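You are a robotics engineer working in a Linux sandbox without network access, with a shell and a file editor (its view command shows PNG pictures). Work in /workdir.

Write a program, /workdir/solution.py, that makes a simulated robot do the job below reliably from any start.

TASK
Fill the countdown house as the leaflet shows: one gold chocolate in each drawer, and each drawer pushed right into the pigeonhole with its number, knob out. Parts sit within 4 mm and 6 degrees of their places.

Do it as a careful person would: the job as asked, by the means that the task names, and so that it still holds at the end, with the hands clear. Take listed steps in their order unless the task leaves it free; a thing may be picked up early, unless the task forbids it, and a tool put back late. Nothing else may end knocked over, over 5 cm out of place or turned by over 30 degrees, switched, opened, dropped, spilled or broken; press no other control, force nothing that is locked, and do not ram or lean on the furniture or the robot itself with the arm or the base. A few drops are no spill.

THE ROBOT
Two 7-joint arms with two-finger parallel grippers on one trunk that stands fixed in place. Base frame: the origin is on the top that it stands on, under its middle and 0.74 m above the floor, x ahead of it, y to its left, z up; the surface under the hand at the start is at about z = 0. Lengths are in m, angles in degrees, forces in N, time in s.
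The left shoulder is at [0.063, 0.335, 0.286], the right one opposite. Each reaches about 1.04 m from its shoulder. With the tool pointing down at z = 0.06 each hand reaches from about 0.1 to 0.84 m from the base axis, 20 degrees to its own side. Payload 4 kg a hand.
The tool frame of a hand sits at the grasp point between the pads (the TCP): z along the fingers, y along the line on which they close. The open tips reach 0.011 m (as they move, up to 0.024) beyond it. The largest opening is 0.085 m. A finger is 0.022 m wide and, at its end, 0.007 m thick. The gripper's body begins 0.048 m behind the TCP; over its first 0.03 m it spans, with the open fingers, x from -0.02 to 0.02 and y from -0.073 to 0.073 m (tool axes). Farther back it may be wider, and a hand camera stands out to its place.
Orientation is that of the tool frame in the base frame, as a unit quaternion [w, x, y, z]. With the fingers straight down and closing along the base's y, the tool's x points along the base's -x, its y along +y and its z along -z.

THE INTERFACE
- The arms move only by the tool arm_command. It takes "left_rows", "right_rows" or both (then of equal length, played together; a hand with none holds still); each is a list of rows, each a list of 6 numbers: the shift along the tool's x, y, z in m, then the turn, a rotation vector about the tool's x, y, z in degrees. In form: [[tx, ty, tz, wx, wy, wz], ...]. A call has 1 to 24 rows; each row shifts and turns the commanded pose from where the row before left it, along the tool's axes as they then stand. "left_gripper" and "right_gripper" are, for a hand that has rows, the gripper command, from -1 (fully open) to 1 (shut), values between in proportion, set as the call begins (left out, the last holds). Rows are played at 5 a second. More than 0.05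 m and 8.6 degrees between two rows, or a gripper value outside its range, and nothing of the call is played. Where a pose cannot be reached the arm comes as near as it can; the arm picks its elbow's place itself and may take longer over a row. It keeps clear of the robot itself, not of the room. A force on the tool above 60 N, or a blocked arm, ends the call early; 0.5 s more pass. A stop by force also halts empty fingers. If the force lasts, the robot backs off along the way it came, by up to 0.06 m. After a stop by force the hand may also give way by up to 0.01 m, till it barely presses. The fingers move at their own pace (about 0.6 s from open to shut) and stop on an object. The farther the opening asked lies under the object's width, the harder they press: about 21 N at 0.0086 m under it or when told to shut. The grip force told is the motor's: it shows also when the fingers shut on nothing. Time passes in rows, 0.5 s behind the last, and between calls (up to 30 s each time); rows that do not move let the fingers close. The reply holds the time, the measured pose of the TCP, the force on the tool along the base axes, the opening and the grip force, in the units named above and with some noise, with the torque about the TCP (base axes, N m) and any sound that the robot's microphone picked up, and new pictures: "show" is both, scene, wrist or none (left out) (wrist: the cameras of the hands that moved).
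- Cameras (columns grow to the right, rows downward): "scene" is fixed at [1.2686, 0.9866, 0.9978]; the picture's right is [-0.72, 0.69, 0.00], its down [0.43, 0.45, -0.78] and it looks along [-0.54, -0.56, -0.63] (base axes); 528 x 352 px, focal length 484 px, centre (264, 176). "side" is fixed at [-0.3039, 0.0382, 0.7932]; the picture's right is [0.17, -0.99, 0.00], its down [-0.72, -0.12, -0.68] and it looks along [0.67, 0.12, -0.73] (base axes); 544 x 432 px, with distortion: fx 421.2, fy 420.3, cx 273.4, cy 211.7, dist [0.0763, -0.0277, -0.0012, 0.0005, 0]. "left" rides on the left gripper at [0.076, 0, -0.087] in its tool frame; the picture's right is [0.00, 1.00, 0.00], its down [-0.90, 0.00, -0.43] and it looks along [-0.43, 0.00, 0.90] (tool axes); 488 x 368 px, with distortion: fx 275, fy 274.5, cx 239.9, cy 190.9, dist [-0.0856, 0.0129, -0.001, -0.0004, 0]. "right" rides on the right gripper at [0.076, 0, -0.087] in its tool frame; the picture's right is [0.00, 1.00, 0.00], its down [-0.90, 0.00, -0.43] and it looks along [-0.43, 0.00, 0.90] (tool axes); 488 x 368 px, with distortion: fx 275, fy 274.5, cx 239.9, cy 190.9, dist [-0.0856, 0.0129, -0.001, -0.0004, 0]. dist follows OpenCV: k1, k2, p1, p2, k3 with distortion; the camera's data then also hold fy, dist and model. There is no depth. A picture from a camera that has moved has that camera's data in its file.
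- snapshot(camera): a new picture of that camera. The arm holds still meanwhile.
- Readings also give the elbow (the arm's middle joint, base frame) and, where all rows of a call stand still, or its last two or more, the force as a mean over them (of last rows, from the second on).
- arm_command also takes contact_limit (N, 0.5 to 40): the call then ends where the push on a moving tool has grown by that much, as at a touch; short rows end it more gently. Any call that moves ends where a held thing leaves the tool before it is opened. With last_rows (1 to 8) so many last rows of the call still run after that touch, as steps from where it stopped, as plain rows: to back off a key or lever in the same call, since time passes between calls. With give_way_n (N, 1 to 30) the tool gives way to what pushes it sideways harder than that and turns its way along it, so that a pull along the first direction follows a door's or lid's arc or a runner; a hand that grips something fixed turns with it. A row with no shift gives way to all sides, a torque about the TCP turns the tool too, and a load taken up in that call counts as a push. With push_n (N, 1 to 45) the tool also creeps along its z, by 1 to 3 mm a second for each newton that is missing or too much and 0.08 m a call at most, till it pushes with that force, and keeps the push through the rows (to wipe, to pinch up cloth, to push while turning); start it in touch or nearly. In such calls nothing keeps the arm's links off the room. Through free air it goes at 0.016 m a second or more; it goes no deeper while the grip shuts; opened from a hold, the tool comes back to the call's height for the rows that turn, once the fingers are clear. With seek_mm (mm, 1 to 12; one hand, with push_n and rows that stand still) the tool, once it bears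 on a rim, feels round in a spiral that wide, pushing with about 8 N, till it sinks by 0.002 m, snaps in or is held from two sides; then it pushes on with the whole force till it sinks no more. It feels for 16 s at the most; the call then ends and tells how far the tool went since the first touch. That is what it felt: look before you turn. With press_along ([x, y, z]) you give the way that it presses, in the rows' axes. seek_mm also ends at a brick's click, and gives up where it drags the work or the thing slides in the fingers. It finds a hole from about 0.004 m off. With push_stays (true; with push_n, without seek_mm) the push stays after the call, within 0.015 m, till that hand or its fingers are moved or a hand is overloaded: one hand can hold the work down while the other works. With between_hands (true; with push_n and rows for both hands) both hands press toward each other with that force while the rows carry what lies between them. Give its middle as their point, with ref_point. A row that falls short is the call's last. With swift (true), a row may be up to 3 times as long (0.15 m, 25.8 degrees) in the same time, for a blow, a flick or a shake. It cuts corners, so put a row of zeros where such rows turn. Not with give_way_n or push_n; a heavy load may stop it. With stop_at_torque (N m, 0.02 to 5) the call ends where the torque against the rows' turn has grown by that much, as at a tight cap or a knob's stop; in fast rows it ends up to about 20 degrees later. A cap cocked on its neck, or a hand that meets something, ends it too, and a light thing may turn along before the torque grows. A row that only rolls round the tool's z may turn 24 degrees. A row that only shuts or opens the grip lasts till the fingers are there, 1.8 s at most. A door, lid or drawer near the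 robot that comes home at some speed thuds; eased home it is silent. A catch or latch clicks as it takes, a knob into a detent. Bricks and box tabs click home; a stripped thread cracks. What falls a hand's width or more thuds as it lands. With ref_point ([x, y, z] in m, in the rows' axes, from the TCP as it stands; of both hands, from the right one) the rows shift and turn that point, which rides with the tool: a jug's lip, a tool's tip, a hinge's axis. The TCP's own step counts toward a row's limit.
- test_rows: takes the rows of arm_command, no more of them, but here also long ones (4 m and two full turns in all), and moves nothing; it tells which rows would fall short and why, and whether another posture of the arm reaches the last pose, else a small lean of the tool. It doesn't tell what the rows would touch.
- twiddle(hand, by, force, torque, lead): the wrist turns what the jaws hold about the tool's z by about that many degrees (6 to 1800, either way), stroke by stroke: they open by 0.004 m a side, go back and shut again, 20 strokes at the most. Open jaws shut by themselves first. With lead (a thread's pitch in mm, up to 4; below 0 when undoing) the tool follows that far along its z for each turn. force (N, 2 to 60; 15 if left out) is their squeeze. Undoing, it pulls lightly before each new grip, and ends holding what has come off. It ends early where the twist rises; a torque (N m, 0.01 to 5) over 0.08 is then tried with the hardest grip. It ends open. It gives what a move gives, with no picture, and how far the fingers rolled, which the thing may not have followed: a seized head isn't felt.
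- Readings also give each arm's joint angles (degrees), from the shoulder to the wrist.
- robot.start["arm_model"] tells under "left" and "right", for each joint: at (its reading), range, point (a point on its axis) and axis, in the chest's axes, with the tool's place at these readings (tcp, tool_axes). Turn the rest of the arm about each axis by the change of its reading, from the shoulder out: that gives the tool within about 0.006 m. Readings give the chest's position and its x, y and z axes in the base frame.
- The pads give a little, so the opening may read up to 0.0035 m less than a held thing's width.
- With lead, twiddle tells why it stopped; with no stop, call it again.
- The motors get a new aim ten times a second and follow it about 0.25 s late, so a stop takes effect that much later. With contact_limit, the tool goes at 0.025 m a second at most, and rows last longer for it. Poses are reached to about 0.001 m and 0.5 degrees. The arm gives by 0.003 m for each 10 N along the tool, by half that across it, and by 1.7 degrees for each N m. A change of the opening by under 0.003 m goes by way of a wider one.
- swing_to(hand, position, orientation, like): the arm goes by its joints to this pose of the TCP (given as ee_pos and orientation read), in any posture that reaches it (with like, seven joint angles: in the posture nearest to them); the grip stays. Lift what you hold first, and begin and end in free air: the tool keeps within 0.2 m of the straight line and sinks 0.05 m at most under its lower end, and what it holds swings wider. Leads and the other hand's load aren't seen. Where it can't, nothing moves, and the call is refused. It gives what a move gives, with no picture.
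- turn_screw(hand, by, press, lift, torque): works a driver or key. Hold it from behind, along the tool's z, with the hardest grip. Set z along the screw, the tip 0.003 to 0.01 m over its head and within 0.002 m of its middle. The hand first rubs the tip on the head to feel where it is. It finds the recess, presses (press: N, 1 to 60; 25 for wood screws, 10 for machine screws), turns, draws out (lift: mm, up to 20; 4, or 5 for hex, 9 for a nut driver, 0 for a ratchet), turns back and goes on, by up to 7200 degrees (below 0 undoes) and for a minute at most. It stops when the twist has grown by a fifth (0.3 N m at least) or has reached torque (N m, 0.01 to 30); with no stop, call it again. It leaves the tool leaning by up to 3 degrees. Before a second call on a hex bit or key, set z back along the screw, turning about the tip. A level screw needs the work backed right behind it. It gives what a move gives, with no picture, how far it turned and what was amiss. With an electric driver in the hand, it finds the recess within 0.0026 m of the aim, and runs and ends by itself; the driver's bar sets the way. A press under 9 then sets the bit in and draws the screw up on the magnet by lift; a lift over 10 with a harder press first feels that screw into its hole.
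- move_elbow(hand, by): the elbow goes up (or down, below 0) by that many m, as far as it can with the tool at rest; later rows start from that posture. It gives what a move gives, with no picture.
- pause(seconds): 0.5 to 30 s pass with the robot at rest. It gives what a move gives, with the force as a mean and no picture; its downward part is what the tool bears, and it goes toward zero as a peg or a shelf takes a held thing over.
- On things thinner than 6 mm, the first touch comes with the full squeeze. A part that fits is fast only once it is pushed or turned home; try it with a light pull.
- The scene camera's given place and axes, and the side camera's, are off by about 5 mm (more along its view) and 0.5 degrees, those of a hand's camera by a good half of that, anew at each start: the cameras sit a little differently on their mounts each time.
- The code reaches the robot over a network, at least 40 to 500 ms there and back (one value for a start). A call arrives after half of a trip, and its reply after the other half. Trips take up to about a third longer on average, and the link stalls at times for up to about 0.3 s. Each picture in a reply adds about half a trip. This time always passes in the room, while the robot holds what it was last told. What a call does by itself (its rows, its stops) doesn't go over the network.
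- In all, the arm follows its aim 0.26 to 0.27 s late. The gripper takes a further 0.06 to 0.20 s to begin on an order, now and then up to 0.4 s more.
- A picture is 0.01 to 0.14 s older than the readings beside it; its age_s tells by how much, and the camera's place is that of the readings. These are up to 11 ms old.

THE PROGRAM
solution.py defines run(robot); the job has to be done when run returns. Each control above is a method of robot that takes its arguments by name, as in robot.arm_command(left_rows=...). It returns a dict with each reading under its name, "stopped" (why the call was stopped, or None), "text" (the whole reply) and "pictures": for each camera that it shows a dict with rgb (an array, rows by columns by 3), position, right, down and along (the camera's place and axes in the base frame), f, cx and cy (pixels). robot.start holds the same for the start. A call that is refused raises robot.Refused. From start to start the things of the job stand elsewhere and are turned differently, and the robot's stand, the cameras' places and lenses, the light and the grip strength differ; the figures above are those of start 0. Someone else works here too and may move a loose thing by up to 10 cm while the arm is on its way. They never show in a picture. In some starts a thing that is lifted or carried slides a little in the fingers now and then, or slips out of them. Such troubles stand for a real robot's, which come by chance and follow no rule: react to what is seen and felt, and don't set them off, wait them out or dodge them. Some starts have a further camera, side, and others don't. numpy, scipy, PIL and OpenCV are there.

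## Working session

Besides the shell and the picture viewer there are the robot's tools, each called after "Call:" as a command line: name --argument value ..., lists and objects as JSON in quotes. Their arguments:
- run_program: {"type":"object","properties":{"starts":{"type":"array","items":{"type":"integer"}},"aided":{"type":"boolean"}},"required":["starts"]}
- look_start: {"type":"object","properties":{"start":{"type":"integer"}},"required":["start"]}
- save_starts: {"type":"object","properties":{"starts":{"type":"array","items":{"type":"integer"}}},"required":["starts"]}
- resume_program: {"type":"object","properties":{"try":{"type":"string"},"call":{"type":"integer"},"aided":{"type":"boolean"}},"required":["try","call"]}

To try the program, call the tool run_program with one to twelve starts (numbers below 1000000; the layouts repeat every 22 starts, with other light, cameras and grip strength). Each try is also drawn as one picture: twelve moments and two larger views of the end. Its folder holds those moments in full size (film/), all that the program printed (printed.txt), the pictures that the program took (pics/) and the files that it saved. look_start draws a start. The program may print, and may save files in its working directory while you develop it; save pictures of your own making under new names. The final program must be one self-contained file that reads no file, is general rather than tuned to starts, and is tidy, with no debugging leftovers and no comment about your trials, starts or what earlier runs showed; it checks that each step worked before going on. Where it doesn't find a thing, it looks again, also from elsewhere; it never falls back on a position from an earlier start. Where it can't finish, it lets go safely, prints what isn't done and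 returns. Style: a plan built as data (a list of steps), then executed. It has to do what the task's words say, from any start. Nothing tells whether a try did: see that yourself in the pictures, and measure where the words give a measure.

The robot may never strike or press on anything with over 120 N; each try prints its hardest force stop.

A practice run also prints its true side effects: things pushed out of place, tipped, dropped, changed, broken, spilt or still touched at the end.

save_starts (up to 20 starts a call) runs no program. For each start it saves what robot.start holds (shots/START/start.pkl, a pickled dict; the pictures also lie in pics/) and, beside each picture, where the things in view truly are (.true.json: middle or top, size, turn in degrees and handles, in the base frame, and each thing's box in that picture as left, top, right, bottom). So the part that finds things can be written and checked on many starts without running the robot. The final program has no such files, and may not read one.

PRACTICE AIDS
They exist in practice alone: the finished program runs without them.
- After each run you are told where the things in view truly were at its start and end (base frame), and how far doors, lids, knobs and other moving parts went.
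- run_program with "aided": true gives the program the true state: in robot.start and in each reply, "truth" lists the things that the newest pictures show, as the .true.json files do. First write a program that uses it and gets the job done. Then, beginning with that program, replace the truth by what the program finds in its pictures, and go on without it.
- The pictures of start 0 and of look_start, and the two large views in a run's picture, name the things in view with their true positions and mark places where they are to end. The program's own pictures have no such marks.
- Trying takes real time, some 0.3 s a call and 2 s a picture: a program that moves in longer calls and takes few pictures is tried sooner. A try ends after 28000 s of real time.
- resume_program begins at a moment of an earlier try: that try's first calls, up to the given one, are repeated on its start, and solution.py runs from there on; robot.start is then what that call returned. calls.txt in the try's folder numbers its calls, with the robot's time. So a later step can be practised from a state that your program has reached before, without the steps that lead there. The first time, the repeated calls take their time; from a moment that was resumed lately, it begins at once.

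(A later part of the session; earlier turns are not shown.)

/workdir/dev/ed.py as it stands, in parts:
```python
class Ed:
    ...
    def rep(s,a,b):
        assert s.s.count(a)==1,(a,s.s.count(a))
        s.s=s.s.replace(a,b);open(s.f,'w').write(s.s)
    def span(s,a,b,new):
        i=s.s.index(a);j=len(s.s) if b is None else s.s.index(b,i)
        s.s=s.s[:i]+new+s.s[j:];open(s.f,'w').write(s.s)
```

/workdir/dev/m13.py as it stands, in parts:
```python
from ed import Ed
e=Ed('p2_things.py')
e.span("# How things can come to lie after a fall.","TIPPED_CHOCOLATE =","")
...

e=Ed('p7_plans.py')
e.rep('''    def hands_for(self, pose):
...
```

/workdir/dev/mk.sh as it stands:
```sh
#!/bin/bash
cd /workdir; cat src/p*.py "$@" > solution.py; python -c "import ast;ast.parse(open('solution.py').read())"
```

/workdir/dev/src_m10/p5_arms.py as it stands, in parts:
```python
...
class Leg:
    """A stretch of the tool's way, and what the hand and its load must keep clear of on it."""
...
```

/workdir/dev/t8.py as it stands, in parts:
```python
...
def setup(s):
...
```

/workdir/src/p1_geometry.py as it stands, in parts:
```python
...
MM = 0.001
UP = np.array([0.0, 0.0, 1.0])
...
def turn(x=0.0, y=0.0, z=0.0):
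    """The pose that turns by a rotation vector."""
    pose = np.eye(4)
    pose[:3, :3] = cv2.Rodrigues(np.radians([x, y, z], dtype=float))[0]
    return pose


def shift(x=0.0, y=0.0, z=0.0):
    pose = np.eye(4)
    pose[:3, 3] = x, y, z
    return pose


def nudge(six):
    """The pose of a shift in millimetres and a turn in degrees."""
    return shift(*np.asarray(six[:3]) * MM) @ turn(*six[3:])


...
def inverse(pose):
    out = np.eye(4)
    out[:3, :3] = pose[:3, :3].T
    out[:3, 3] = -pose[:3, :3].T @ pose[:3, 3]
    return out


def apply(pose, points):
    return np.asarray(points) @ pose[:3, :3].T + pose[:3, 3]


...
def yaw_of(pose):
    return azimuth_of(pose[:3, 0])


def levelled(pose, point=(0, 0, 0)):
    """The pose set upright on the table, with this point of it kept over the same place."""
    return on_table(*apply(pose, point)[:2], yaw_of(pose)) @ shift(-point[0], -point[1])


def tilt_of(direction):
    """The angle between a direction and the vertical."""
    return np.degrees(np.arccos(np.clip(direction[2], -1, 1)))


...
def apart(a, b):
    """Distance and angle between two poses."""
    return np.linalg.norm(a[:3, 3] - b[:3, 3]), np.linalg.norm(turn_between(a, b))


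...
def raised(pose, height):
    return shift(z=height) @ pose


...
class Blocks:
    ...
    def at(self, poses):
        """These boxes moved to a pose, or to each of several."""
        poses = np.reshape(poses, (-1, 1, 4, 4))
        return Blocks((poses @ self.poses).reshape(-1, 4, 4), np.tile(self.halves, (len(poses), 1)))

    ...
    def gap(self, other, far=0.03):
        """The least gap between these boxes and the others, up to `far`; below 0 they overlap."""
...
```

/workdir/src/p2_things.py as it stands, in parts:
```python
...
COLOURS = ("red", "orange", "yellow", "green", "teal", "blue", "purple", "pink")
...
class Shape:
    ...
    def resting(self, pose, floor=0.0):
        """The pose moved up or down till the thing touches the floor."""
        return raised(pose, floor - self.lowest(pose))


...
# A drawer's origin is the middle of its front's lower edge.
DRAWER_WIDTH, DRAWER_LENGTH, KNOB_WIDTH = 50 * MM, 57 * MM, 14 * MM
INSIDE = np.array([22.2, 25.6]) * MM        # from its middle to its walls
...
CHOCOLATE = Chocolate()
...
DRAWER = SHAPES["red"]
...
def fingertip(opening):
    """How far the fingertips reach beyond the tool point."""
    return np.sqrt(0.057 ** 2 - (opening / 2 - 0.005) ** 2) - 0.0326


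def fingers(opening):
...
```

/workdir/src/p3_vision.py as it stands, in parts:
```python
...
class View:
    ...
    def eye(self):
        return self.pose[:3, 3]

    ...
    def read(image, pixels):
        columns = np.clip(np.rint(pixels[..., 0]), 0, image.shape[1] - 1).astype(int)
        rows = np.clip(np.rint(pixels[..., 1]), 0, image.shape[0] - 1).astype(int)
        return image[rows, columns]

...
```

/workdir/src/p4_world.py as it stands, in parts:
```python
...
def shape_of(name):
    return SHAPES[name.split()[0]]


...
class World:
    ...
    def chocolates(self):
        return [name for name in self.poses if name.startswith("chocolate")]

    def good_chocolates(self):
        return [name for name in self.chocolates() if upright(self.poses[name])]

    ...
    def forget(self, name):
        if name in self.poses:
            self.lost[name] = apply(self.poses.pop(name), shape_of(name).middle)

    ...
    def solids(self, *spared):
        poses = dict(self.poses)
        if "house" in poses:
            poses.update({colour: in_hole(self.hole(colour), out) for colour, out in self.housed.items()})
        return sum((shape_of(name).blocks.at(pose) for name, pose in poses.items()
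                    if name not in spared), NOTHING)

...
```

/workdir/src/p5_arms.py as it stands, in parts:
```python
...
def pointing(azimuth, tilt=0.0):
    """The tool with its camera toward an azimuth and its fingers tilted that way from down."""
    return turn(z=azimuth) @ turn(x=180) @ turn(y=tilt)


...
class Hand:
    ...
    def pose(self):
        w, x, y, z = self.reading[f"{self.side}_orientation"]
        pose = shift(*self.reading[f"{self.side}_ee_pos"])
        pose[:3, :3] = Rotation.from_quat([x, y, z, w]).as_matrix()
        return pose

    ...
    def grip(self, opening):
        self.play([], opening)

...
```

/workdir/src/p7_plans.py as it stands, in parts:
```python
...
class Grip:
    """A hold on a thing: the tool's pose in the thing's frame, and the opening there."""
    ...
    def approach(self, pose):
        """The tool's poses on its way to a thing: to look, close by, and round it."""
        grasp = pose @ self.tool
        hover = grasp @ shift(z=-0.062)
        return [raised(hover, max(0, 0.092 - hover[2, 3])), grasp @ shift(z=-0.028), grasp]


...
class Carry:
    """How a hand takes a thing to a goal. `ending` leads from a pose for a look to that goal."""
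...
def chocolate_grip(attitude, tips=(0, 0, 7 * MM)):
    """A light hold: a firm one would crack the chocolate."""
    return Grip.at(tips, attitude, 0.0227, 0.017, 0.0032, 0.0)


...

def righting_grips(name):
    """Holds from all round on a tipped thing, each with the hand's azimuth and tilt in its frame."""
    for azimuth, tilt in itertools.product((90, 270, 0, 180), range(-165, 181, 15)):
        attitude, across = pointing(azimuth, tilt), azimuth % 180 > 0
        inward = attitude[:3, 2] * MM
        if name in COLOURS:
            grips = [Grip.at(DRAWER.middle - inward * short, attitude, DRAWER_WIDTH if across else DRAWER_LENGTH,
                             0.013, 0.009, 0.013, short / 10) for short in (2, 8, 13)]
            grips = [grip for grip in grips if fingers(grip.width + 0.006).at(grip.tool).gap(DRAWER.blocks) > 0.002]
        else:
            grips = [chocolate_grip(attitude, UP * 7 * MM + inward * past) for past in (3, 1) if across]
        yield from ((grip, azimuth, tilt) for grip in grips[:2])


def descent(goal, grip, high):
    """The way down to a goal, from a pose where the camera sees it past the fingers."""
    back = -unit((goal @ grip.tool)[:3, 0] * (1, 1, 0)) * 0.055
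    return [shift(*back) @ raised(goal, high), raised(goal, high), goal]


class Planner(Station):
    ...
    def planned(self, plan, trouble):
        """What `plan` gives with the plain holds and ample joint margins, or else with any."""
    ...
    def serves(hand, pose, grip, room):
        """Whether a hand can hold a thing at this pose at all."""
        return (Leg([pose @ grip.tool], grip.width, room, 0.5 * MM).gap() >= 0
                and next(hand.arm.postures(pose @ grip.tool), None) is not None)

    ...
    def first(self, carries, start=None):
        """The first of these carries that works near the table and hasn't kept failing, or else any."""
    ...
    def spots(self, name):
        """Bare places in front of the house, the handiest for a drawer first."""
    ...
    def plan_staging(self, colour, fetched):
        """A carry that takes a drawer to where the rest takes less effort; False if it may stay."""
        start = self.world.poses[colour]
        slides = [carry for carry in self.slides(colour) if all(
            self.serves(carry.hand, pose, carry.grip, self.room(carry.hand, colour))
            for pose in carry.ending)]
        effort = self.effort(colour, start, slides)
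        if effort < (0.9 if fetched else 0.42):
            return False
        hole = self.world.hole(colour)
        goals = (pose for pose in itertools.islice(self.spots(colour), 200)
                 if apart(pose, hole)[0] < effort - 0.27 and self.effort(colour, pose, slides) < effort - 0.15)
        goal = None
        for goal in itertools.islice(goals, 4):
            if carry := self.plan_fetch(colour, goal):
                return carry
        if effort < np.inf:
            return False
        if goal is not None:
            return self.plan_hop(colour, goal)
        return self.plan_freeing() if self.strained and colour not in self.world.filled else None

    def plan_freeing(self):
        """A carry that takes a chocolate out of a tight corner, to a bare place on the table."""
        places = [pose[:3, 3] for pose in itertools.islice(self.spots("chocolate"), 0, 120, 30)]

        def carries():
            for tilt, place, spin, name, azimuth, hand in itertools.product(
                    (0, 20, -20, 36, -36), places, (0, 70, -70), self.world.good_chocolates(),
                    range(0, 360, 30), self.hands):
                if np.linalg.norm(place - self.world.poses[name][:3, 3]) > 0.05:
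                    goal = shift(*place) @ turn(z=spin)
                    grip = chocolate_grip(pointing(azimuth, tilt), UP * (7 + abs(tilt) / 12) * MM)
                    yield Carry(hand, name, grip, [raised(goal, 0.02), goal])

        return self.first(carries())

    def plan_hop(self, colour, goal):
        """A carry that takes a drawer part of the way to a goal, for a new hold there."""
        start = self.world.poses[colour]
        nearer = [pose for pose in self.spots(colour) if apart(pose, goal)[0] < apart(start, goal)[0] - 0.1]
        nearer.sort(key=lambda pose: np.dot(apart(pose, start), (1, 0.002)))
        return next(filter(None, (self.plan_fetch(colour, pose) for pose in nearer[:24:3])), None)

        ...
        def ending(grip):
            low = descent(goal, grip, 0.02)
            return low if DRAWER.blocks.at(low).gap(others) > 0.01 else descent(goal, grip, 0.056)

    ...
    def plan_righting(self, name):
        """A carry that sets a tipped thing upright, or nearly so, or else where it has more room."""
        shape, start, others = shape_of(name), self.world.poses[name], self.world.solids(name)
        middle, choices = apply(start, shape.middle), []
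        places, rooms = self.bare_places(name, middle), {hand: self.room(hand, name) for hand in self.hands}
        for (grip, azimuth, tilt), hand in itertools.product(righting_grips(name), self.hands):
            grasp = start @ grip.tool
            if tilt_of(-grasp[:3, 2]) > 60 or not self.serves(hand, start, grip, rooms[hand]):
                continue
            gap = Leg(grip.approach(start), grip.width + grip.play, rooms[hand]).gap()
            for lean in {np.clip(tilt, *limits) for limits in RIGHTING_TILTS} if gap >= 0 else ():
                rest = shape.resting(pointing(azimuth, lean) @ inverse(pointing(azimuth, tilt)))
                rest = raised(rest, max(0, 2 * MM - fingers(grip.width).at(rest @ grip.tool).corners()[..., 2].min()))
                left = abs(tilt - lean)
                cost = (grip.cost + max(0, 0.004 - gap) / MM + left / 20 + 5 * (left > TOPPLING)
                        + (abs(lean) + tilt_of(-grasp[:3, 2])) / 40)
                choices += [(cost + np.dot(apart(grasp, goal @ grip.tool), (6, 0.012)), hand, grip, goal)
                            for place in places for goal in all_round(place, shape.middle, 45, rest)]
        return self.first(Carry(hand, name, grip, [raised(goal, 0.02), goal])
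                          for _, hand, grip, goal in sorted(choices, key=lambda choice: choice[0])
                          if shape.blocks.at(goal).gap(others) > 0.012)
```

```bash
cd /workdir/dev; cat > t38.py <<'E'
"""righting planner on synthetic poses"""
src=open('t8.py').read().split("if __name__")[0];exec(src)
rests={'side':turn(y=90),'side2':turn(y=-90),'back':turn(x=-90),'down':turn(x=184),'knob':turn(x=131),'lean':turn(y=14)}
for s in map(int,sys.argv[1:]):
    rng=np.random.default_rng(s);j=setup(s);w=j.world;H=w.poses['house']
    for c in COLOURS[:3]: w.forget(c);w.housed[c]=0
    c=COLOURS[3];home=w.poses[c];ch=w.chocolates()[0]
    for nm,rest in list(rests.items())+[('c90',turn(x=90)),('c126',turn(x=126))]:
        name=ch if nm[0]=='c' else c;sh=shape_of(name);old=w.poses[name]
        for where in ('house','home'):
            for _ in range(300):
                P=apply(H,(rng.uniform(-.1,.1),-.095+rng.uniform(-.015,.02),0)) if where=='house' else old[:3,3]+rng.normal(0,.03,3)
                T=shift(*P[:2])@turn(z=yaw_of(H)+rng.normal(0,15) if where=='house' else rng.uniform(0,360))@rest@shift(*-sh.middle);T=sh.resting(T)
                if sh.blocks.at(T).gap(w.solids(name))>0.001: break
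            w.poses[name]=T;t=time.process_time();out=f'{s} {nm} {where} gap {sh.blocks.at(T).gap(w.solids(name))*1000:.0f}: '
            try:
                k=j.planned(lambda:j.plan_righting(name),'NO');G=k.ending[-1]
                out+='%s w%.0f lean %.0f->%.0f left %.0f h%.0f d%.0f %s'%(k.hand.side,k.grip.width*1000,tilt_of(-(T@k.grip.tool)[:3,2]),tilt_of(-(G@k.grip.tool)[:3,2]),tilt_of(G[:3,2]),k.height*100,apart(T,G)[0]*100,'!'*j.strained)
            except Setback as e: out+='NO'
            print(out,'%.0fs'%(time.process_time()-t),flush=True)
        w.poses[name]=old
E
sleep 200; cat t8a.txt t8b.txt | cut -c1-330 | grep -E '!|NO|^(16|13)'; wc -l t8?.txt; export OMP_NUM_THREADS=1; timeout 350 python t38.py 2
```

```text
16: | Fl50/0/6 Cr0/6 Sl55/6 Pl17 1s | Fl50/0/6 Cr0/6 Sl55/2 Pl20 3s | Cr14/2 Sl42/2 Pl37 1s | Fl50/2/6! Fl57/3/2! Cr0/6 Sl45/2! Pr17 8s | Cr14/6 Sl55/2 Pl20 1s | Fl50/0/2 Cr0/6 Sl55/2 Pl20 7s | Fl3/5/2 Cr0/2 Sl42/2 Pl42 4s | Fl50/2/2! Fl57/3/2! Fr57/2/2! Cr0/6 Sr17/2! Pr20 13s
13: | Fr50/0/6 Cl0/6 Sr41/6 Pr37 17s | Fr50/0/6 Cl0/6 Sr35/2 Pr37 11s | Cl0/6 Sl42/2 Pl37 107s | Fr50/0/6 Cl0/6 Sr35/2 Pr37 10s | Fr50/0/2 Cr14/10 Sr47/2 Pr37 21s | Fr50/0/2 Cr14/6 Sr47/2 Pr42 14s | Fr50/0/2 Cr14/2 Sr41/2 Pr42 3s | Fr50/0/2 Cl14/2 Sr35/2 Pr35 4s
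  11 t8a.txt
   9 t8b.txt
  20 total
2 side house gap 18: NO 0s
2 side home gap 30: right w57 lean 60->25 left 5 h2 d14  1s
2 side2 house gap 12: NO 0s
2 side2 home gap 30: right w57 lean 0->55 left 35 h2 d13  0s
2 back house gap 26: left w50 lean 15->25 left 80 h2 d4  0s
2 back home gap 30: right w50 lean 45->45 left 0 h6 d12  1s
2 down house gap 8: left w50 lean 49->25 left 110 h2 d6  1s
2 down home gap 25: right w50 lean 34->55 left 95 h2 d12  1s
2 knob house gap 2: right w50 lean 41->55 left 35 h2 d8  1s
2 knob home gap 10: right w50 lean 41->55 left 35 h2 d17  1s
2 lean house gap 9: left w50 lean 20->15 left 0 h6 d5  1s
2 lean home gap 30: right w57 lean 1->15 left 0 h2 d15  1s
2 c90 house gap 21: left w23 lean 30->55 left 5 h2 d7  1s
2 c90 home gap 14: NO 1s
2 c126 house gap 17: right w23 lean 36->55 left 35 h2 d7  1s
2 c126 home gap 16: right w23 lean 36->55 left 35 h2 d7  0s
```

```bash
cd /workdir/dev; cat > m15.py <<'E'
from ed import Ed
e=Ed('p7_plans.py')
e.span("def righting_grips(name):","def descent(",'''def righting_grips(name):
    """Holds from all round on a tipped thing, each with the hand's azimuth and tilt that go with it."""
    holds = [(np.eye(4), (90, 270), range(-165, 181, 15), DRAWER_WIDTH)]
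    if name in COLOURS:
        holds += [(np.eye(4), (0, 180), range(-165, 181, 15), DRAWER_LENGTH)]
        holds += [(turn(y=side), (90, 270), range(-15, 46, 15), DRAWER_HEIGHT) for side in (90, -90)]
    for frame, azimuths, tilts, width in holds:
        for azimuth, tilt in itertools.product(azimuths, tilts):
            attitude = frame @ pointing(azimuth, tilt)
            inward = attitude[:3, 2] * MM
            if name in COLOURS:
                grips = [Grip.at(DRAWER.middle - inward * short, attitude, width, 0.013, 0.009, 0.013, short / 10)
                         for short in (2, 8, 13)]
                grips = [grip for grip in grips if fingers(width + 0.006).at(grip.tool).gap(DRAWER.blocks) > 0.002]
            else:
                grips = [chocolate_grip(attitude, UP * 7 * MM + inward * past) for past in (3, 1)]
            yield from ((grip, azimuth, tilt) for grip in grips[:2])


''')
e.rep("rest = shape.resting(pointing(azimuth, lean) @ inverse(pointing(azimuth, tilt)))","rest = shape.resting(pointing(azimuth, lean) @ inverse(grip.tool))")
e.rep("left = abs(tilt - lean)","left = tilt_of(rest[:3, 2])")
e.span("    def plan_freeing(self):","    def plan_hop(",'''    def plan_freeing(self, names):
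        """A carry that takes a chocolate, as it lies, out of a tight corner to a bare place."""
        places = [pose[:3, 3] for pose in itertools.islice(self.spots("chocolate"), 0, 120, 30)]

        def carries():
            for tilt, place, spin, name, azimuth, hand in itertools.product(
                    (0, 20, -20, 36, -36), places, (0, 70, -70), names, range(0, 360, 30), self.hands):
                start = self.world.poses[name]
                if np.linalg.norm(place - start[:3, 3]) > 0.05:
                    lying = CHOCOLATE.resting(inverse(levelled(start, CHOCOLATE.middle)) @ start)
                    goal = shift(*place) @ turn(z=spin) @ lying
                    grip = chocolate_grip(pointing(azimuth, tilt), UP * (7 + abs(tilt) / 12) * MM)
                    yield Carry(hand, name, replace(grip, tool=inverse(lying) @ grip.tool),
                                [raised(goal, 0.02), goal])

        return self.first(carries())

''')
e.rep('''        return self.plan_freeing() if self.strained and colour not in self.world.filled else None
''','''        if self.strained and colour not in self.world.filled:
            return self.plan_freeing(self.world.good_chocolates())
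        return None
''')
e.rep('''        return self.first(Carry(hand, name, grip, [raised(goal, 0.02), goal])
                          for _, hand, grip, goal in sorted(choices, key=lambda choice: choice[0])
                          if shape.blocks.at(goal).gap(others) > 0.012)
''','''        carry = self.first(Carry(hand, name, grip, [raised(goal, 0.02), goal])
                           for _, hand, grip, goal in sorted(choices, key=lambda choice: choice[0])
                           if shape.blocks.at(goal).gap(others) > 0.012)
        return carry if carry or name in COLOURS else self.plan_freeing([name])
''')
e=Ed('p2_things.py')
e.rep("DRAWER_WIDTH, DRAWER_LENGTH, KNOB_WIDTH = 50 * MM, 57 * MM, 14 * MM","DRAWER_WIDTH, DRAWER_LENGTH, DRAWER_HEIGHT, KNOB_WIDTH = 50 * MM, 57 * MM, 37 * MM, 14 * MM")
E
PYTHONPATH=. python m15.py;  export OMP_NUM_THREADS=1; (timeout 500 python t38.py 2 5 0 > t8a.txt 2>&1 &); timeout 500 python t38.py 7 10 13 > t8b.txt 2>&1; cat t8a.txt t8b.txt | awk '{printf "%s%s", $0, (NR%2? " | ":"\n")}'
```

```text
2 side house gap 18: left w37 lean 15->0 left 90 h2 d5  0s | 2 side home gap 30: right w57 lean 60->25 left 5 h2 d14  1s
2 side2 house gap 12: NO 38s | 2 side2 home gap 30: right w57 lean 0->55 left 35 h2 d13  0s
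2 back house gap 26: left w50 lean 15->25 left 80 h2 d4  0s | 2 back home gap 30: right w50 lean 45->45 left 0 h6 d12  1s
2 down house gap 8: left w50 lean 49->25 left 110 h2 d6  1s | 2 down home gap 25: right w50 lean 34->55 left 95 h2 d12  1s
2 knob house gap 2: right w50 lean 41->55 left 35 h2 d8  1s | 2 knob home gap 10: right w50 lean 41->55 left 35 h2 d17  1s
2 lean house gap 9: left w50 lean 20->15 left 0 h6 d5  0s | 2 lean home gap 30: right w57 lean 1->15 left 0 h2 d15  1s
2 c90 house gap 21: left w23 lean 30->55 left 5 h2 d7  1s | 2 c90 home gap 14: left w23 lean 0->0 left 90 h2 d22  0s
2 c126 house gap 17: right w23 lean 36->55 left 35 h2 d7  1s | 2 c126 home gap 16: right w23 lean 36->55 left 35 h2 d7  0s
5 side house gap 1: NO 0s | 5 side home gap 30: right w57 lean 45->40 left 5 h2 d22  1s
5 side2 house gap 24: right w57 lean 45->45 left 0 h2 d7  1s | 5 side2 home gap 30: right w57 lean 30->40 left 20 h2 d28  1s
5 back house gap 8: right w50 lean 30->25 left 95 h2 d10  0s | 5 back home gap 30: right w50 lean 15->40 left 35 h2 d22  1s
5 down house gap 12: right w50 lean 34->55 left 95 h2 d12  1s | 5 down home gap 30: right w50 lean 49->15 left 120 h2 d22  1s
5 knob house gap 15: right w50 lean 41->55 left 35 h2 d9  1s | 5 knob home gap 30: right w50 lean 19->55 left 95 h2 d22  1s
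5 lean house gap 13: right w50 lean 33->25 left 5 h2 d11  0s | 5 lean home gap 30: right w50 lean 20->15 left 0 h2 d18  1s
5 c90 house gap 30: right w23 lean 30->55 left 5 h2 d16  0s | 5 c90 home gap 3: left w23 lean 45->45 left 0 h2 d10  0s
5 c126 house gap 20: right w23 lean 36->55 left 35 h2 d13  0s | 5 c126 home gap 30: right w23 lean 21->55 left 50 h2 d6  1s
0 side house gap 19: left w37 lean 15->0 left 90 h2 d4  0s | 0 side home gap 30: left w57 lean 45->45 left 0 h2 d22  0s
0 side2 house gap 7: NO 1s | 0 side2 home gap 30: left w57 lean 45->25 left 20 h2 d18  1s
0 back house gap 28: right w50 lean 15->15 left 90 h2 d4  0s | 0 back home gap 30: NO 0s
0 down house gap 7: right w50 lean 19->55 left 110 h2 d12  2s | 0 down home gap 30: left w50 lean 56->25 left 95 h6 d21  1s
0 knob house gap 18: left w50 lean 56->40 left 35 h2 d15  2s | 0 knob home gap 30: left w50 lean 19->55 left 95 h2 d19  1s
0 lean house gap 9: left w50 lean 20->15 left 0 h2 d6  0s | 0 lean home gap 30: left w50 lean 20->15 left 0 h2 d24  1s
7 side house gap 16: left w37 lean 15->0 left 90 h16 d4  37s | 7 side home gap 30: right w57 lean 45->25 left 20 h6 d20  1s
7 side2 house gap 20: left w37 lean 15->0 left 90 h2 d4  0s | 7 side2 home gap 30: right w57 lean 45->25 left 20 h6 d24  1s
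7 back house gap 13: left w50 lean 30->25 left 95 h2 d5  0s | 7 back home gap 30: right w50 lean 30->40 left 20 h6 d21  1s
7 down house gap 4: right w50 lean 34->55 left 95 h2 d8  1s | 7 down home gap 30: right w50 lean 56->15 left 105 h6 d26  1s
7 knob house gap 1: right w50 lean 41->55 left 35 h2 d8  1s | 7 knob home gap 25: right w50 lean 11->55 left 65 h6 d15  1s
7 lean house gap 18: left w50 lean 20->15 left 0 h2 d4  0s | 7 lean home gap 30: right w50 lean 14->0 left 0 h6 d25  1s
7 c90 house gap 25: right w23 lean 30->55 left 5 h2 d6  0s | 7 c90 home gap 13: left w23 lean 30->40 left 20 h2 d7  1s
7 c126 house gap 10: left w23 lean 36->55 left 35 h2 d8  0s | 7 c126 home gap 11: left w23 lean 39->55 left 110 h2 d13  1s
10 side house gap 20: left w37 lean 15->0 left 90 h2 d4  0s | 10 side home gap 30: right w57 lean 60->25 left 5 h2 d26  1s
10 side2 house gap 14: left w37 lean 15->0 left 90 h10 d6  0s | 10 side2 home gap 30: right w57 lean 15->40 left 35 h6 d27  1s
10 back house gap 6: right w50 lean 30->25 left 95 h2 d8  0s | 10 back home gap 30: right w50 lean 45->45 left 0 h6 d23  1s
10 down house gap 1: right w50 lean 34->55 left 95 h2 d9  0s | 10 down home gap 30: right w50 lean 34->55 left 95 h2 d31  1s
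10 knob house gap 15: right w50 lean 41->55 left 35 h2 d11  1s | 10 knob home gap 30: right w50 lean 41->55 left 35 h2 d31  1s
10 lean house gap 14: right w50 lean 20->15 left 0 h2 d7  0s | 10 lean home gap 30: right w50 lean 14->0 left 0 h2 d27  1s
10 c90 house gap 30: right w23 lean 30->40 left 20 h2 d9  1s | 10 c90 home gap 20: left w23 lean 0->55 left 35 h2 d6  1s
10 c126 house gap 28: right w23 lean 36->55 left 35 h2 d14  1s | 10 c126 home gap 10: right w23 lean 36->55 left 35 h2 d18  0s
13 side house gap 26: left w37 lean 15->0 left 90 h2 d4  0s | 13 side home gap 30: right w57 lean 15->40 left 35 h2 d20  1s
13 side2 house gap 1: NO 1s | 13 side2 home gap 20: right w57 lean 15->40 left 35 h2 d17  1s
13 back house gap 4: left w50 lean 30->25 left 95 h2 d6  1s | 13 back home gap 30: right w50 lean 30->55 left 5 h6 d20  1s
13 down house gap 1: right w50 lean 34->55 left 95 h2 d8  1s | 13 down home gap 30: right w50 lean 19->55 left 110 h6 d19  1s
13 knob house gap 16: right w50 lean 41->55 left 35 h2 d7  1s | 13 knob home gap 30: right w50 lean 41->55 left 35 h6 d17  1s
13 lean house gap 18: left w50 lean 20->15 left 0 h2 d4  1s | 13 lean home gap 30: right w50 lean 14->0 left 0 h6 d19  1s
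13 c90 house gap 30: left w23 lean 30->55 left 5 h2 d6  1s | 13 c90 home gap 30: left w23 lean 15->55 left 20 h2 d20  1s
13 c126 house gap 30: left w23 lean 36->55 left 35 h2 d5  1s | 13 c126 home gap 16: left w23 lean 36->55 left 35 h2 d22  0s
```

```bash
cd /workdir/dev; cat > t39.py <<'E'
src=open('t8.py').read().split("if __name__")[0];exec(src)
s=int(sys.argv[1]);j=setup(s);w=j.world;H=w.poses['house'];c='green'
for k in COLOURS[:3]: w.forget(k);w.housed[k]=0
for side in (90,-90):
  for x in (-.09,0,.09):
    T=DRAWER.resting(H@shift(x,-.085)@turn(y=side)@shift(*-DRAWER.middle));w.poses[c]=T
    out=[]
    for g,az,tl in righting_grips(c):
        if abs(g.width-.037)>.001 or tilt_of(-(T@g.tool)[:3,2])>60: continue
        room=w.solids(c)
        out.append((az,tl,round(Leg(g.approach(T),g.width+g.play,room).gap()*1000),[int(j.serves(h,T,g,j.room(h,c))) for h in j.hands]))
    print(side,x,[o for o in out if o[2]>-12])
E
export OMP_NUM_THREADS=1; python t39.py 5
```

```text
90 -0.09 [(270, -15, -6, [0, 0]), (270, -15, -5, [0, 0])]
90 0 [(270, -15, -3, [0, 0]), (270, -15, -1, [1, 1])]
90 0.09 [(270, -15, -6, [0, 0]), (270, -15, -5, [0, 0])]
-90 -0.09 [(270, -15, -6, [0, 0]), (270, -15, -5, [0, 0])]
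-90 0 [(270, -15, -3, [0, 0]), (270, -15, -1, [1, 1])]
-90 0.09 [(270, -15, -6, [0, 0]), (270, -15, -5, [0, 0])]
```

```bash
cd /workdir/dev; cat > m16.py <<'E'
from ed import Ed
e=Ed('p7_plans.py')
e.span("def righting_grips(name):","def descent(",'''def righting_grips(name):
    """Holds from all round on a tipped thing, each with the hand's azimuth and tilt that go with it."""
    every_way = range(-165, 181, 15)
    if name not in COLOURS:
        for azimuth, tilt, past in itertools.product((90, 270), every_way, (3 * MM, MM)):
            attitude = pointing(azimuth, tilt)
            yield chocolate_grip(attitude, UP * 7 * MM + attitude[:3, 2] * past), azimuth, tilt
        return
    holds = [(shift(*DRAWER.middle), 90, every_way, DRAWER_WIDTH),
             (shift(*DRAWER.middle), 0, every_way, DRAWER_LENGTH)]
    holds += [(nudge((0, 37, 18.5, 0, side, 0)), 90, range(-30, 61, 15), DRAWER_HEIGHT) for side in (90, -90)]
    for frame, azimuth, tilts, width in holds:
        for flip, tilt in itertools.product((0, 180), tilts):
            tool = frame @ pointing(azimuth + flip, tilt) @ shift(z=-fingertip(width))
            grips = [Grip(tool @ shift(z=-short * MM), width, 0.013, 0.009, 0.013, short / 10)
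                     for short in (2, 8, 13)]
            for grip in [grip for grip in grips
                         if fingers(width + 0.006).at(grip.tool).gap(DRAWER.blocks) > 0.002][:2]:
                yield grip, azimuth + flip, tilt


''')
E
PYTHONPATH=. python m16.py; export OMP_NUM_THREADS=1; python t39.py 5;  cd /workdir; dev/mk.sh dev/debug.py dev/e11.py dev/e12.py; cat dev/fin.py
```

```text
90 -0.09 [(270, -30, 16, [1, 1]), (270, -30, 19, [1, 1])]
90 0 [(270, -30, 16, [1, 1]), (270, -30, 19, [1, 1]), (270, -15, -11, [0, 0]), (270, -15, -10, [0, 0])]
90 0.09 [(270, -30, 16, [0, 1]), (270, -30, 19, [0, 1])]
-90 -0.09 [(270, -30, 16, [1, 1]), (270, -30, 19, [1, 1])]
-90 0 [(270, -30, 16, [1, 1]), (270, -30, 19, [1, 1]), (270, -15, -11, [0, 0]), (270, -15, -10, [0, 0])]
-90 0.09 [(270, -30, 16, [0, 1]), (270, -30, 19, [0, 1])]
"""usage: fin.py run...  : steps, setbacks and the time of each try"""
import sys,re,glob
for pat in sys.argv[1:]:
    for d in sorted(glob.glob(f'/workdir/runs/{pat}*')):
        ls=open(d+'/log.txt').read().split('\n'); t=0; out=[]; v=0
        for i,l in enumerate(ls):
            m=re.match(r'\s+([\d.]+)s cpu',l)
            if m: t=float(m.group(1))
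            m=re.match(r'\s+view (\d+)',l)
            if m: v=int(m.group(1))
            if l.startswith('STEP'):
                c=[c for c in 'red orange yellow green teal blue purple pink'.split() if ' '+c+' ' in l]
                k=[k for w,k in (('upright chocolate','CHOC'),('have it upright','FIND'),('at hand','b'),('put a','F'),('middle','C'),('slide','S'),('push','P'),('calibrate','SURVEY'),('over','INSPECT')) if w in l][0]
                c=c[0] if c else ''
                if not out or c!=last: out.append(f'\n  {c}@{t:.0f}s/v{v}:')
                last=c; out.append(k)
            if l.startswith('SETBACK'): out.append(f'[L{i+1} v{v} {l[8:70]}]')
        print(d[14:],' '.join(out))
```

```bash
cd /workdir/dev; python - <<'E'
s=open('fin.py').read()
s=s.replace("(('upright chocolate','CHOC'),","(('upright chocolate','CHOC'),('no tipped','OUT'),")
s=s.replace("            if l.startswith('SETBACK'): out.append(f'[L{i+1} v{v} {l[8:70]}]')",
"""            if l.startswith('SETBACK') and 'forced' not in l: out.append(f'[L{i+1} v{v} {l[8:70]}]')
            if l.startswith('DROP'): out.append('DROP(%s %s)'%(l.split()[1][:4],l.split()[-1][:-3]))
            if l.startswith('righting'): w=l.split();out.append('R(%.0f>%.0f)'%(float(w[-4]),float(w[-3])))
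            if l.startswith('pinch '): w=l.split();out.append('p(%.1f/%.0f %s)'%(float(w[1]),float(w[2]),re.findall(r', (\\d+)\\)',l)))
            if l.startswith('examined'): out.append('E(L%d %s %s true %s)'%(i+1,l.split()[2],(re.findall(r'float64\\(([\\d.e-]+)\\)',l) or ['None'])[0][:4],re.findall(r', (\\d+)\\)\\]',l)))""")
open('fin.py','w').write(s)
E
python fin.py 024_start102 | head -12; python - <<'E'
import pickle
p=pickle.load(open('/workdir/runs/024_start102/p030.pkl','rb'));print(p['truth'][:3])
E
```

```text
024_start102 
  @0s/v0: SURVEY 
  red@189s/v12: b b F S P 
  orange@345s/v26: b b F S 
  yellow@486s/v36: b b F C p(0.1/18 []) C p(1.7/18 []) S P [L404 v52 the yellow drawer still stands out] P 
  green@697s/v55: b b F S 
  teal@835s/v65: b F S P 
  blue@942s/v74: b b F S [L660 v82 blue has slid in the fingers] b S [L685 v86 the chocolate has slid in the blue drawer] b C C p(-0.3/7 []) C S [L741 v94 the chocolate has slid in the blue drawer] b C C p(0.6/17 []) C p(-0.2/16 []) S [L810 v103 the chocolate has slid in the blue drawer] b C S P 
  purple@1365s/v112: b b F [L920 v117 stopped in row 1 (right hand): the held thing left the tool] b C C p(5.6/18 []) C p(5.9/18 []) C p(4.1/18 []) C p(6.3/15 []) C p(6.2/15 []) C p(6.1/15 []) C p(6.7/15 []) S 
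  pink@1589s/v137: b b F S 
  @1720s/v147: INSPECT
[{'name': 'countdown house', 'centre': [0.251, -0.123, 0.109], 'size': [0.268, 0.107, 0.218], 'yaw': 124.0, 'tilt': 0, 'foot_top_z': [0.0, 0.218]}, {'name': 'red little drawer', 'centre': [0.325, -0.178, 0.107], 'size': [0.05, 0.075, 0.042], 'yaw': 123.0, 'tilt': 0, 'foot_top_z': [0.086, 0.128]}, {'name': 'gold chocolate', 'centre': [0.284, 0.137, 0.015], 'size': [0.024, 0.024, 0.021], 'yaw': 138.0, 'tilt': 0, 'foot_top_z': [0.004, 0.025]}]
```

Call:
run_program --starts '[105,106,107,109]' --aided true

```text
start 105: the program ran to its end; ended at 2329 s after 910 calls; force stops 0; side effects: none; picture: runs/026_start105/film.png
truly, at the start (base frame, m): countdown house middle [0.265, -0.183, 0.109], turned 139.0 degrees; red little drawer middle [0.596, -0.303, 0.021], turned 147.0 degrees; gold chocolate middle [0.289, 0.103, 0.015], turned 126.0 degrees; orange little drawer middle [0.632, -0.137, 0.021], turned 140.0 degrees; gold chocolate middle [0.257, 0.146, 0.015], turned 166.0 degrees; yellow little drawer middle [0.4, -0.124, 0.021], turned 142.0 degrees; gold chocolate middle [0.225, 0.19, 0.015], turned -154.0 degrees; green little drawer middle [0.736, -0.27, 0.021], turned 157.0 degrees; gold chocolate middle [0.193, 0.234, 0.015], turned -114.0 degrees; teal little drawer middle [0.483, -0.006, 0.021], turned 115.0 degrees; gold chocolate middle [0.244, 0.07, 0.015], turned -74.0 degrees; blue little drawer middle [0.533, -0.23, 0.021], turned 103.0 degrees; gold chocolate middle [0.212, 0.113, 0.015], turned -34.0 degrees; purple little drawer middle [0.679, -0.201, 0.021], turned 125.0 degrees; gold chocolate middle [0.18, 0.157, 0.015], turned 6.0 degrees; pink little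 drawer middle [0.651, -0.447, 0.021], turned 156.0 degrees
truly, at the end (base frame, m): countdown house middle [0.265, -0.183, 0.109], turned 139.0 degrees; red little drawer middle [0.351, -0.217, 0.107], turned 139.0 degrees; gold chocolate middle [0.347, -0.225, 0.102], turned -114.0 degrees; orange little drawer middle [0.307, -0.178, 0.107], turned 139.0 degrees; gold chocolate middle [0.259, -0.147, 0.102], turned -128.0 degrees; yellow little drawer middle [0.263, -0.14, 0.107], turned 139.0 degrees; gold chocolate middle [0.345, -0.225, 0.051], turned -122.0 degrees; green little drawer middle [0.219, -0.102, 0.107], turned 139.0 degrees; gold chocolate middle [0.26, -0.143, 0.051], turned -113.0 degrees; teal little drawer middle [0.351, -0.217, 0.057], turned 139.0 degrees; gold chocolate middle [0.301, -0.186, 0.101], turned -109.0 degrees; blue little drawer middle [0.307, -0.178, 0.057], turned 139.0 degrees; gold chocolate middle [0.212, -0.108, 0.101], turned -32.0 degrees; purple little drawer middle [0.267, -0.137, 0.057], turned 138.0 degrees; gold chocolate middle [0.301, -0.183, 0.051], turned 41.0 degrees; pink little drawer middle [0.22, -0.102, 0.057], turned 139.0 degrees
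Setback in the step to have the red drawer at hand: the grip on red failed
Setback in the step to have the red drawer at hand: forced drop
Setback in the step to put a chocolate into the red drawer: forced drop
Setback in the step to have no tipped chocolate in the red drawer: the chocolate has stayed in the red drawer
Setback in the step to slide the red drawer into its pigeonhole: the chocolate has slid in the red drawer
Setback in the step to slide the red drawer into its pigeonhole: the chocolate has slid in the red drawer
Setback in the step to slide the red drawer into its pigeonhole: the red drawer's contents aren't as they were
Setback in the step to put a chocolate into the orange drawer: forced drop
Setback in the step to slide the orange drawer into its pigeonhole: forced drop
Setback in the step to put a chocolate into the yellow drawer: forced drop
Setback in the step to have the green drawer at hand: forced drop
Setback in the step to put a chocolate into the green drawer: forced drop
Setback in the step to put a chocolate into the green drawer: forced drop
Setback in the step to put a chocolate into the green drawer: chocolate 9 has slid in the fingers
Setback in the step to put a chocolate into the green drawer: chocolate 9 has slid in the fingers
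Setback in the step to have the blue drawer at hand: forced drop

start 106: the program ran to its end; ended at 4577 s after 1623 calls; force stops 0; side effects: cd drawer2 on the floor; picture: runs/026_start106/film.png
truly, at the start (base frame, m): countdown house middle [0.268, -0.166, 0.109], turned 133.0 degrees; red little drawer middle [0.582, -0.303, 0.021], turned 127.0 degrees; gold chocolate middle [0.335, 0.052, 0.015], turned 141.0 degrees; orange little drawer middle [0.592, -0.15, 0.021], turned 114.0 degrees; gold chocolate middle [0.293, 0.086, 0.015], turned -179.0 degrees; yellow little drawer middle [0.423, -0.107, 0.021], turned 130.0 degrees; gold chocolate middle [0.251, 0.119, 0.015], turned -139.0 degrees; green little drawer middle [0.768, -0.285, 0.021], turned 93.0 degrees; gold chocolate middle [0.209, 0.153, 0.015], turned -99.0 degrees; teal little drawer middle [0.507, -0.043, 0.021], turned 121.0 degrees; gold chocolate middle [0.3, 0.008, 0.015], turned -59.0 degrees; blue little drawer middle [0.494, -0.248, 0.021], turned 116.0 degrees; gold chocolate middle [0.258, 0.042, 0.015], turned -19.0 degrees; purple little drawer middle [0.708, -0.207, 0.021], turned 116.0 degrees; gold chocolate middle [0.216, 0.076, 0.015], turned 21.0 degrees; pink little drawer middle [0.619, -0.385, 0.021], turned 133.0 degrees
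truly, at the end (base frame, m): countdown house middle [0.268, -0.166, 0.109], turned 133.0 degrees; red little drawer middle [0.35, -0.209, 0.107], turned 132.0 degrees; gold chocolate middle [0.264, -0.131, 0.101], turned 141.0 degrees; orange little drawer middle [1.035, 0.074, -0.715], turned -119.0 degrees; gold chocolate middle [0.343, -0.215, 0.101], turned 100.0 degrees; yellow little drawer middle [0.272, -0.123, 0.107], turned 132.0 degrees; gold chocolate middle [0.264, -0.129, 0.051], turned -141.0 degrees; green little drawer middle [0.233, -0.08, 0.107], turned 133.0 degrees; gold chocolate middle [0.226, -0.086, 0.051], turned -98.0 degrees; teal little drawer middle [0.507, -0.043, 0.021], turned 121.0 degrees; gold chocolate middle [0.347, -0.154, 0.012], turned 87.0 degrees; blue little drawer middle [0.311, -0.166, 0.057], turned 133.0 degrees; gold chocolate middle [0.225, -0.088, 0.102], turned 52.0 degrees; purple little drawer middle [0.271, -0.123, 0.057], turned 132.0 degrees; gold chocolate middle [0.305, -0.173, 0.051], turned 86.0 degrees; pink little drawer middle [0.232, -0.08, 0.057], turned 132.0 degrees
awer can't be found
Setback in the step to find the orange drawer and have it upright: the orange drawer can't be found
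Setback in the step to find the orange drawer and have it upright: the orange drawer can't be found
Setback in the step to find the orange drawer and have it upright: the orange drawer can't be found
Setback in the step to find the orange drawer and have it upright: the orange drawer can't be found
Setback in the step to find the orange drawer and have it upright: the orange drawer can't be found
Setback in the step to find the orange drawer and have it upright: the orange drawer can't be found
Setback in the step to find the orange drawer and have it upright: the orange drawer can't be found
Setback in the step to put a chocolate into the yellow drawer: forced drop
Setback in the step to slide the yellow drawer into its pigeonhole: forced drop
Setback in the step to put a chocolate into the green drawer: forced drop
Setback in the step to have no tipped chocolate in the green drawer: the chocolate has stayed in the green drawer
Setback in the step to have no tipped chocolate in the green drawer: the chocolate has stayed in the green drawer
Setback in the step to have no tipped chocolate in the green drawer: the chocolate has stayed in the green drawer
Setback in the step to have no tipped chocolate in the green drawer: the chocolate has stayed in the green drawer
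Setback in the step to have no tipped chocolate in the green drawer: the chocolate has stayed in the green drawer
Setback in the step to have the teal drawer at hand: the teal drawer can't be fetched
Setback in the step to have the teal drawer at hand: the teal drawer can't be fetched
Setback in the step to slide the blue drawer into its pigeonhole: forced drop
Setback in the step to have the teal drawer at hand: the teal drawer can't be fetched
Setback in the step to have the teal drawer at hand: the teal drawer can't be fetched
Not done: find the orange drawer and have it upright
Not done: have the orange drawer at hand
Not done: put a chocolate into the orange drawer
Not done: have the chocolate upright in the middle of the orange drawer
Not done: slide the orange drawer into its pigeonhole
Not done: push the orange drawer right in
Not done: have the teal drawer at hand
Not done: put a chocolate into the teal drawer
Not done: have the chocolate upright in the middle of the teal drawer
Not done: slide the teal drawer into its pigeonhole
Not done: push the teal drawer right in

start 107: the program ran to its end; ended at 3117 s after 1274 calls; force stops 0; side effects: none; picture: runs/026_start107/film.png
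truly, at the start (base frame, m): countdown house middle [0.229, -0.112, 0.109], turned 121.0 degrees; red little drawer middle [0.448, -0.302, 0.021], turned 145.0 degrees; gold chocolate middle [0.321, 0.171, 0.015], turned 147.0 degrees; orange little drawer middle [0.614, -0.126, 0.021], turned 118.0 degrees; gold chocolate middle [0.276, 0.201, 0.015], turned -173.0 degrees; yellow little drawer middle [0.406, -0.076, 0.021], turned 124.0 degrees; gold chocolate middle [0.231, 0.23, 0.015], turned -133.0 degrees; green little drawer middle [0.749, -0.289, 0.021], turned 125.0 degrees; gold chocolate middle [0.185, 0.259, 0.015], turned -93.0 degrees; teal little drawer middle [0.475, -0.118, 0.021], turned 146.0 degrees; gold chocolate middle [0.291, 0.124, 0.015], turned -53.0 degrees; blue little drawer middle [0.561, -0.305, 0.021], turned 133.0 degrees; gold chocolate middle [0.246, 0.154, 0.015], turned -13.0 degrees; purple little drawer middle [0.683, -0.221, 0.021], turned 114.0 degrees; gold chocolate middle [0.2, 0.183, 0.015], turned 27.0 degrees; pink little drawer middle [0.51, -0.396, 0.021], turned 122.0 degrees
truly, at the end (base frame, m): countdown house middle [0.229, -0.112, 0.109], turned 121.0 degrees; red little drawer middle [0.301, -0.17, 0.107], turned 121.0 degrees; gold chocolate middle [0.304, -0.168, 0.101], turned 130.0 degrees; orange little drawer middle [0.271, -0.12, 0.107], turned 121.0 degrees; gold chocolate middle [0.232, -0.078, 0.101], turned 174.0 degrees; yellow little drawer middle [0.241, -0.071, 0.107], turned 122.0 degrees; gold chocolate middle [0.291, -0.175, 0.051], turned -158.0 degrees; green little drawer middle [0.211, -0.022, 0.107], turned 121.0 degrees; gold chocolate middle [0.233, -0.074, 0.051], turned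 -91.0 degrees; teal little drawer middle [0.3, -0.17, 0.057], turned 121.0 degrees; gold chocolate middle [0.528, -0.212, 0.011], turned -160.0 degrees; blue little drawer middle [0.271, -0.121, 0.057], turned 121.0 degrees; gold chocolate middle [0.263, -0.124, 0.102], turned 26.0 degrees; purple little drawer middle [0.241, -0.071, 0.057], turned 122.0 degrees; gold chocolate middle [0.202, -0.026, 0.102], turned -147.0 degrees; pink little drawer middle [0.51, -0.396, 0.021], turned 122.0 degrees
te in the orange drawer: the chocolate has stayed in the orange drawer
Setback in the step to have no tipped chocolate in the orange drawer: the chocolate has stayed in the orange drawer
Setback in the step to have no tipped chocolate in the orange drawer: the chocolate has stayed in the orange drawer
Setback in the step to have no tipped chocolate in the orange drawer: the chocolate has stayed in the orange drawer
Setback in the step to have no tipped chocolate in the orange drawer: the chocolate has stayed in the orange drawer
Setback in the step to slide the orange drawer into its pigeonhole: the orange drawer catches in its pigeonhole
Setback in the step to slide the orange drawer into its pigeonhole: the orange drawer catches in its pigeonhole
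Setback in the step to slide the yellow drawer into its pigeonhole: forced drop
Setback in the step to have the yellow drawer at hand: forced drop
Setback in the step to have the yellow drawer at hand: forced drop
Setback in the step to put a chocolate into the green drawer: forced drop
Setback in the step to have no tipped chocolate in the green drawer: the chocolate has stayed in the green drawer
Setback in the step to have no tipped chocolate in the green drawer: the chocolate has stayed in the green drawer
Setback in the step to have no tipped chocolate in the green drawer: the chocolate has stayed in the green drawer
Setback in the step to slide the green drawer into its pigeonhole: the chocolate has slid in the green drawer
Setback in the step to slide the green drawer into its pigeonhole: the chocolate has slid in the green drawer
Setback in the step to put a chocolate into the teal drawer: chocolate 14 has been lost from sight
Setback in the step to slide the teal drawer into its pigeonhole: teal has slid in the fingers
Setback in the step to slide the teal drawer into its pigeonhole: the chocolate has slid in the teal drawer
Setback in the step to put a chocolate into the blue drawer: chocolate 11 is no longer where it was
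Setback in the step to have the pink drawer at hand: the pink drawer can't be fetched
Setback in the step to have the pink drawer at hand: the pink drawer can't be fetched
Not done: have the chocolate upright in the middle of the red drawer
Not done: have the pink drawer at hand
Not done: put a chocolate into the pink drawer
Not done: have the chocolate upright in the middle of the pink drawer
Not done: slide the pink drawer into its pigeonhole
Not done: push the pink drawer right in

start 109: the program ran to its end; ended at 2224 s after 854 calls; force stops 0; side effects: none; picture: runs/026_start109/film.png
truly, at the start (base frame, m): countdown house middle [0.229, -0.151, 0.109], turned 142.0 degrees; red little drawer middle [0.549, -0.355, 0.021], turned 142.0 degrees; gold chocolate middle [0.334, 0.13, 0.015], turned 134.0 degrees; orange little drawer middle [0.618, -0.118, 0.021], turned 145.0 degrees; gold chocolate middle [0.297, 0.169, 0.015], turned 174.0 degrees; yellow little drawer middle [0.454, -0.13, 0.021], turned 147.0 degrees; gold chocolate middle [0.26, 0.209, 0.015], turned -146.0 degrees; green little drawer middle [0.77, -0.3, 0.021], turned 123.0 degrees; gold chocolate middle [0.223, 0.248, 0.015], turned -106.0 degrees; teal little drawer middle [0.52, -0.035, 0.021], turned 161.0 degrees; gold chocolate middle [0.293, 0.092, 0.015], turned -66.0 degrees; blue little drawer middle [0.497, -0.201, 0.021], turned 124.0 degrees; gold chocolate middle [0.256, 0.131, 0.015], turned -26.0 degrees; purple little drawer middle [0.604, -0.246, 0.021], turned 147.0 degrees; gold chocolate middle [0.219, 0.17, 0.015], turned 14.0 degrees; pink little drawer middle [0.611, -0.425, 0.021], turned 150.0 degrees
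truly, at the end (base frame, m): countdown house middle [0.229, -0.151, 0.109], turned 142.0 degrees; red little drawer middle [0.316, -0.18, 0.107], turned 142.0 degrees; gold chocolate middle [0.267, -0.15, 0.102], turned 38.0 degrees; orange little drawer middle [0.272, -0.143, 0.107], turned 142.0 degrees; gold chocolate middle [0.174, -0.081, 0.101], turned 171.0 degrees; yellow little drawer middle [0.225, -0.109, 0.107], turned 142.0 degrees; gold chocolate middle [0.264, -0.151, 0.051], turned 174.0 degrees; green little drawer middle [0.179, -0.074, 0.107], turned 142.0 degrees; gold chocolate middle [0.172, -0.081, 0.051], turned -107.0 degrees; teal little drawer middle [0.316, -0.179, 0.057], turned 142.0 degrees; gold chocolate middle [0.308, -0.187, 0.101], turned -66.0 degrees; blue little drawer middle [0.27, -0.144, 0.057], turned 142.0 degrees; gold chocolate middle [0.218, -0.115, 0.101], turned -66.0 degrees; purple little drawer middle [0.225, -0.109, 0.057], turned 142.0 degrees; gold chocolate middle [0.31, -0.187, 0.051], turned -29.0 degrees; pink little drawer middle [0.179, -0.073, 0.057], turned 142.0 degrees
Setback in the step to have the red drawer at hand: forced drop
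Setback in the step to put a chocolate into the red drawer: forced drop
Setback in the step to put a chocolate into the red drawer: the left hand fell short
Setback in the step to put a chocolate into the red drawer: forced drop
Setback in the step to put a chocolate into the orange drawer: forced drop
Setback in the step to have no tipped chocolate in the orange drawer: the chocolate has stayed in the orange drawer
Setback in the step to slide the yellow drawer into its pigeonhole: forced drop
Setback in the step to put a chocolate into the teal drawer: forced drop
Setback in the step to slide the blue drawer into its pigeonhole: forced drop
Setback in the step to slide the pink drawer into its pigeonhole: forced drop
```

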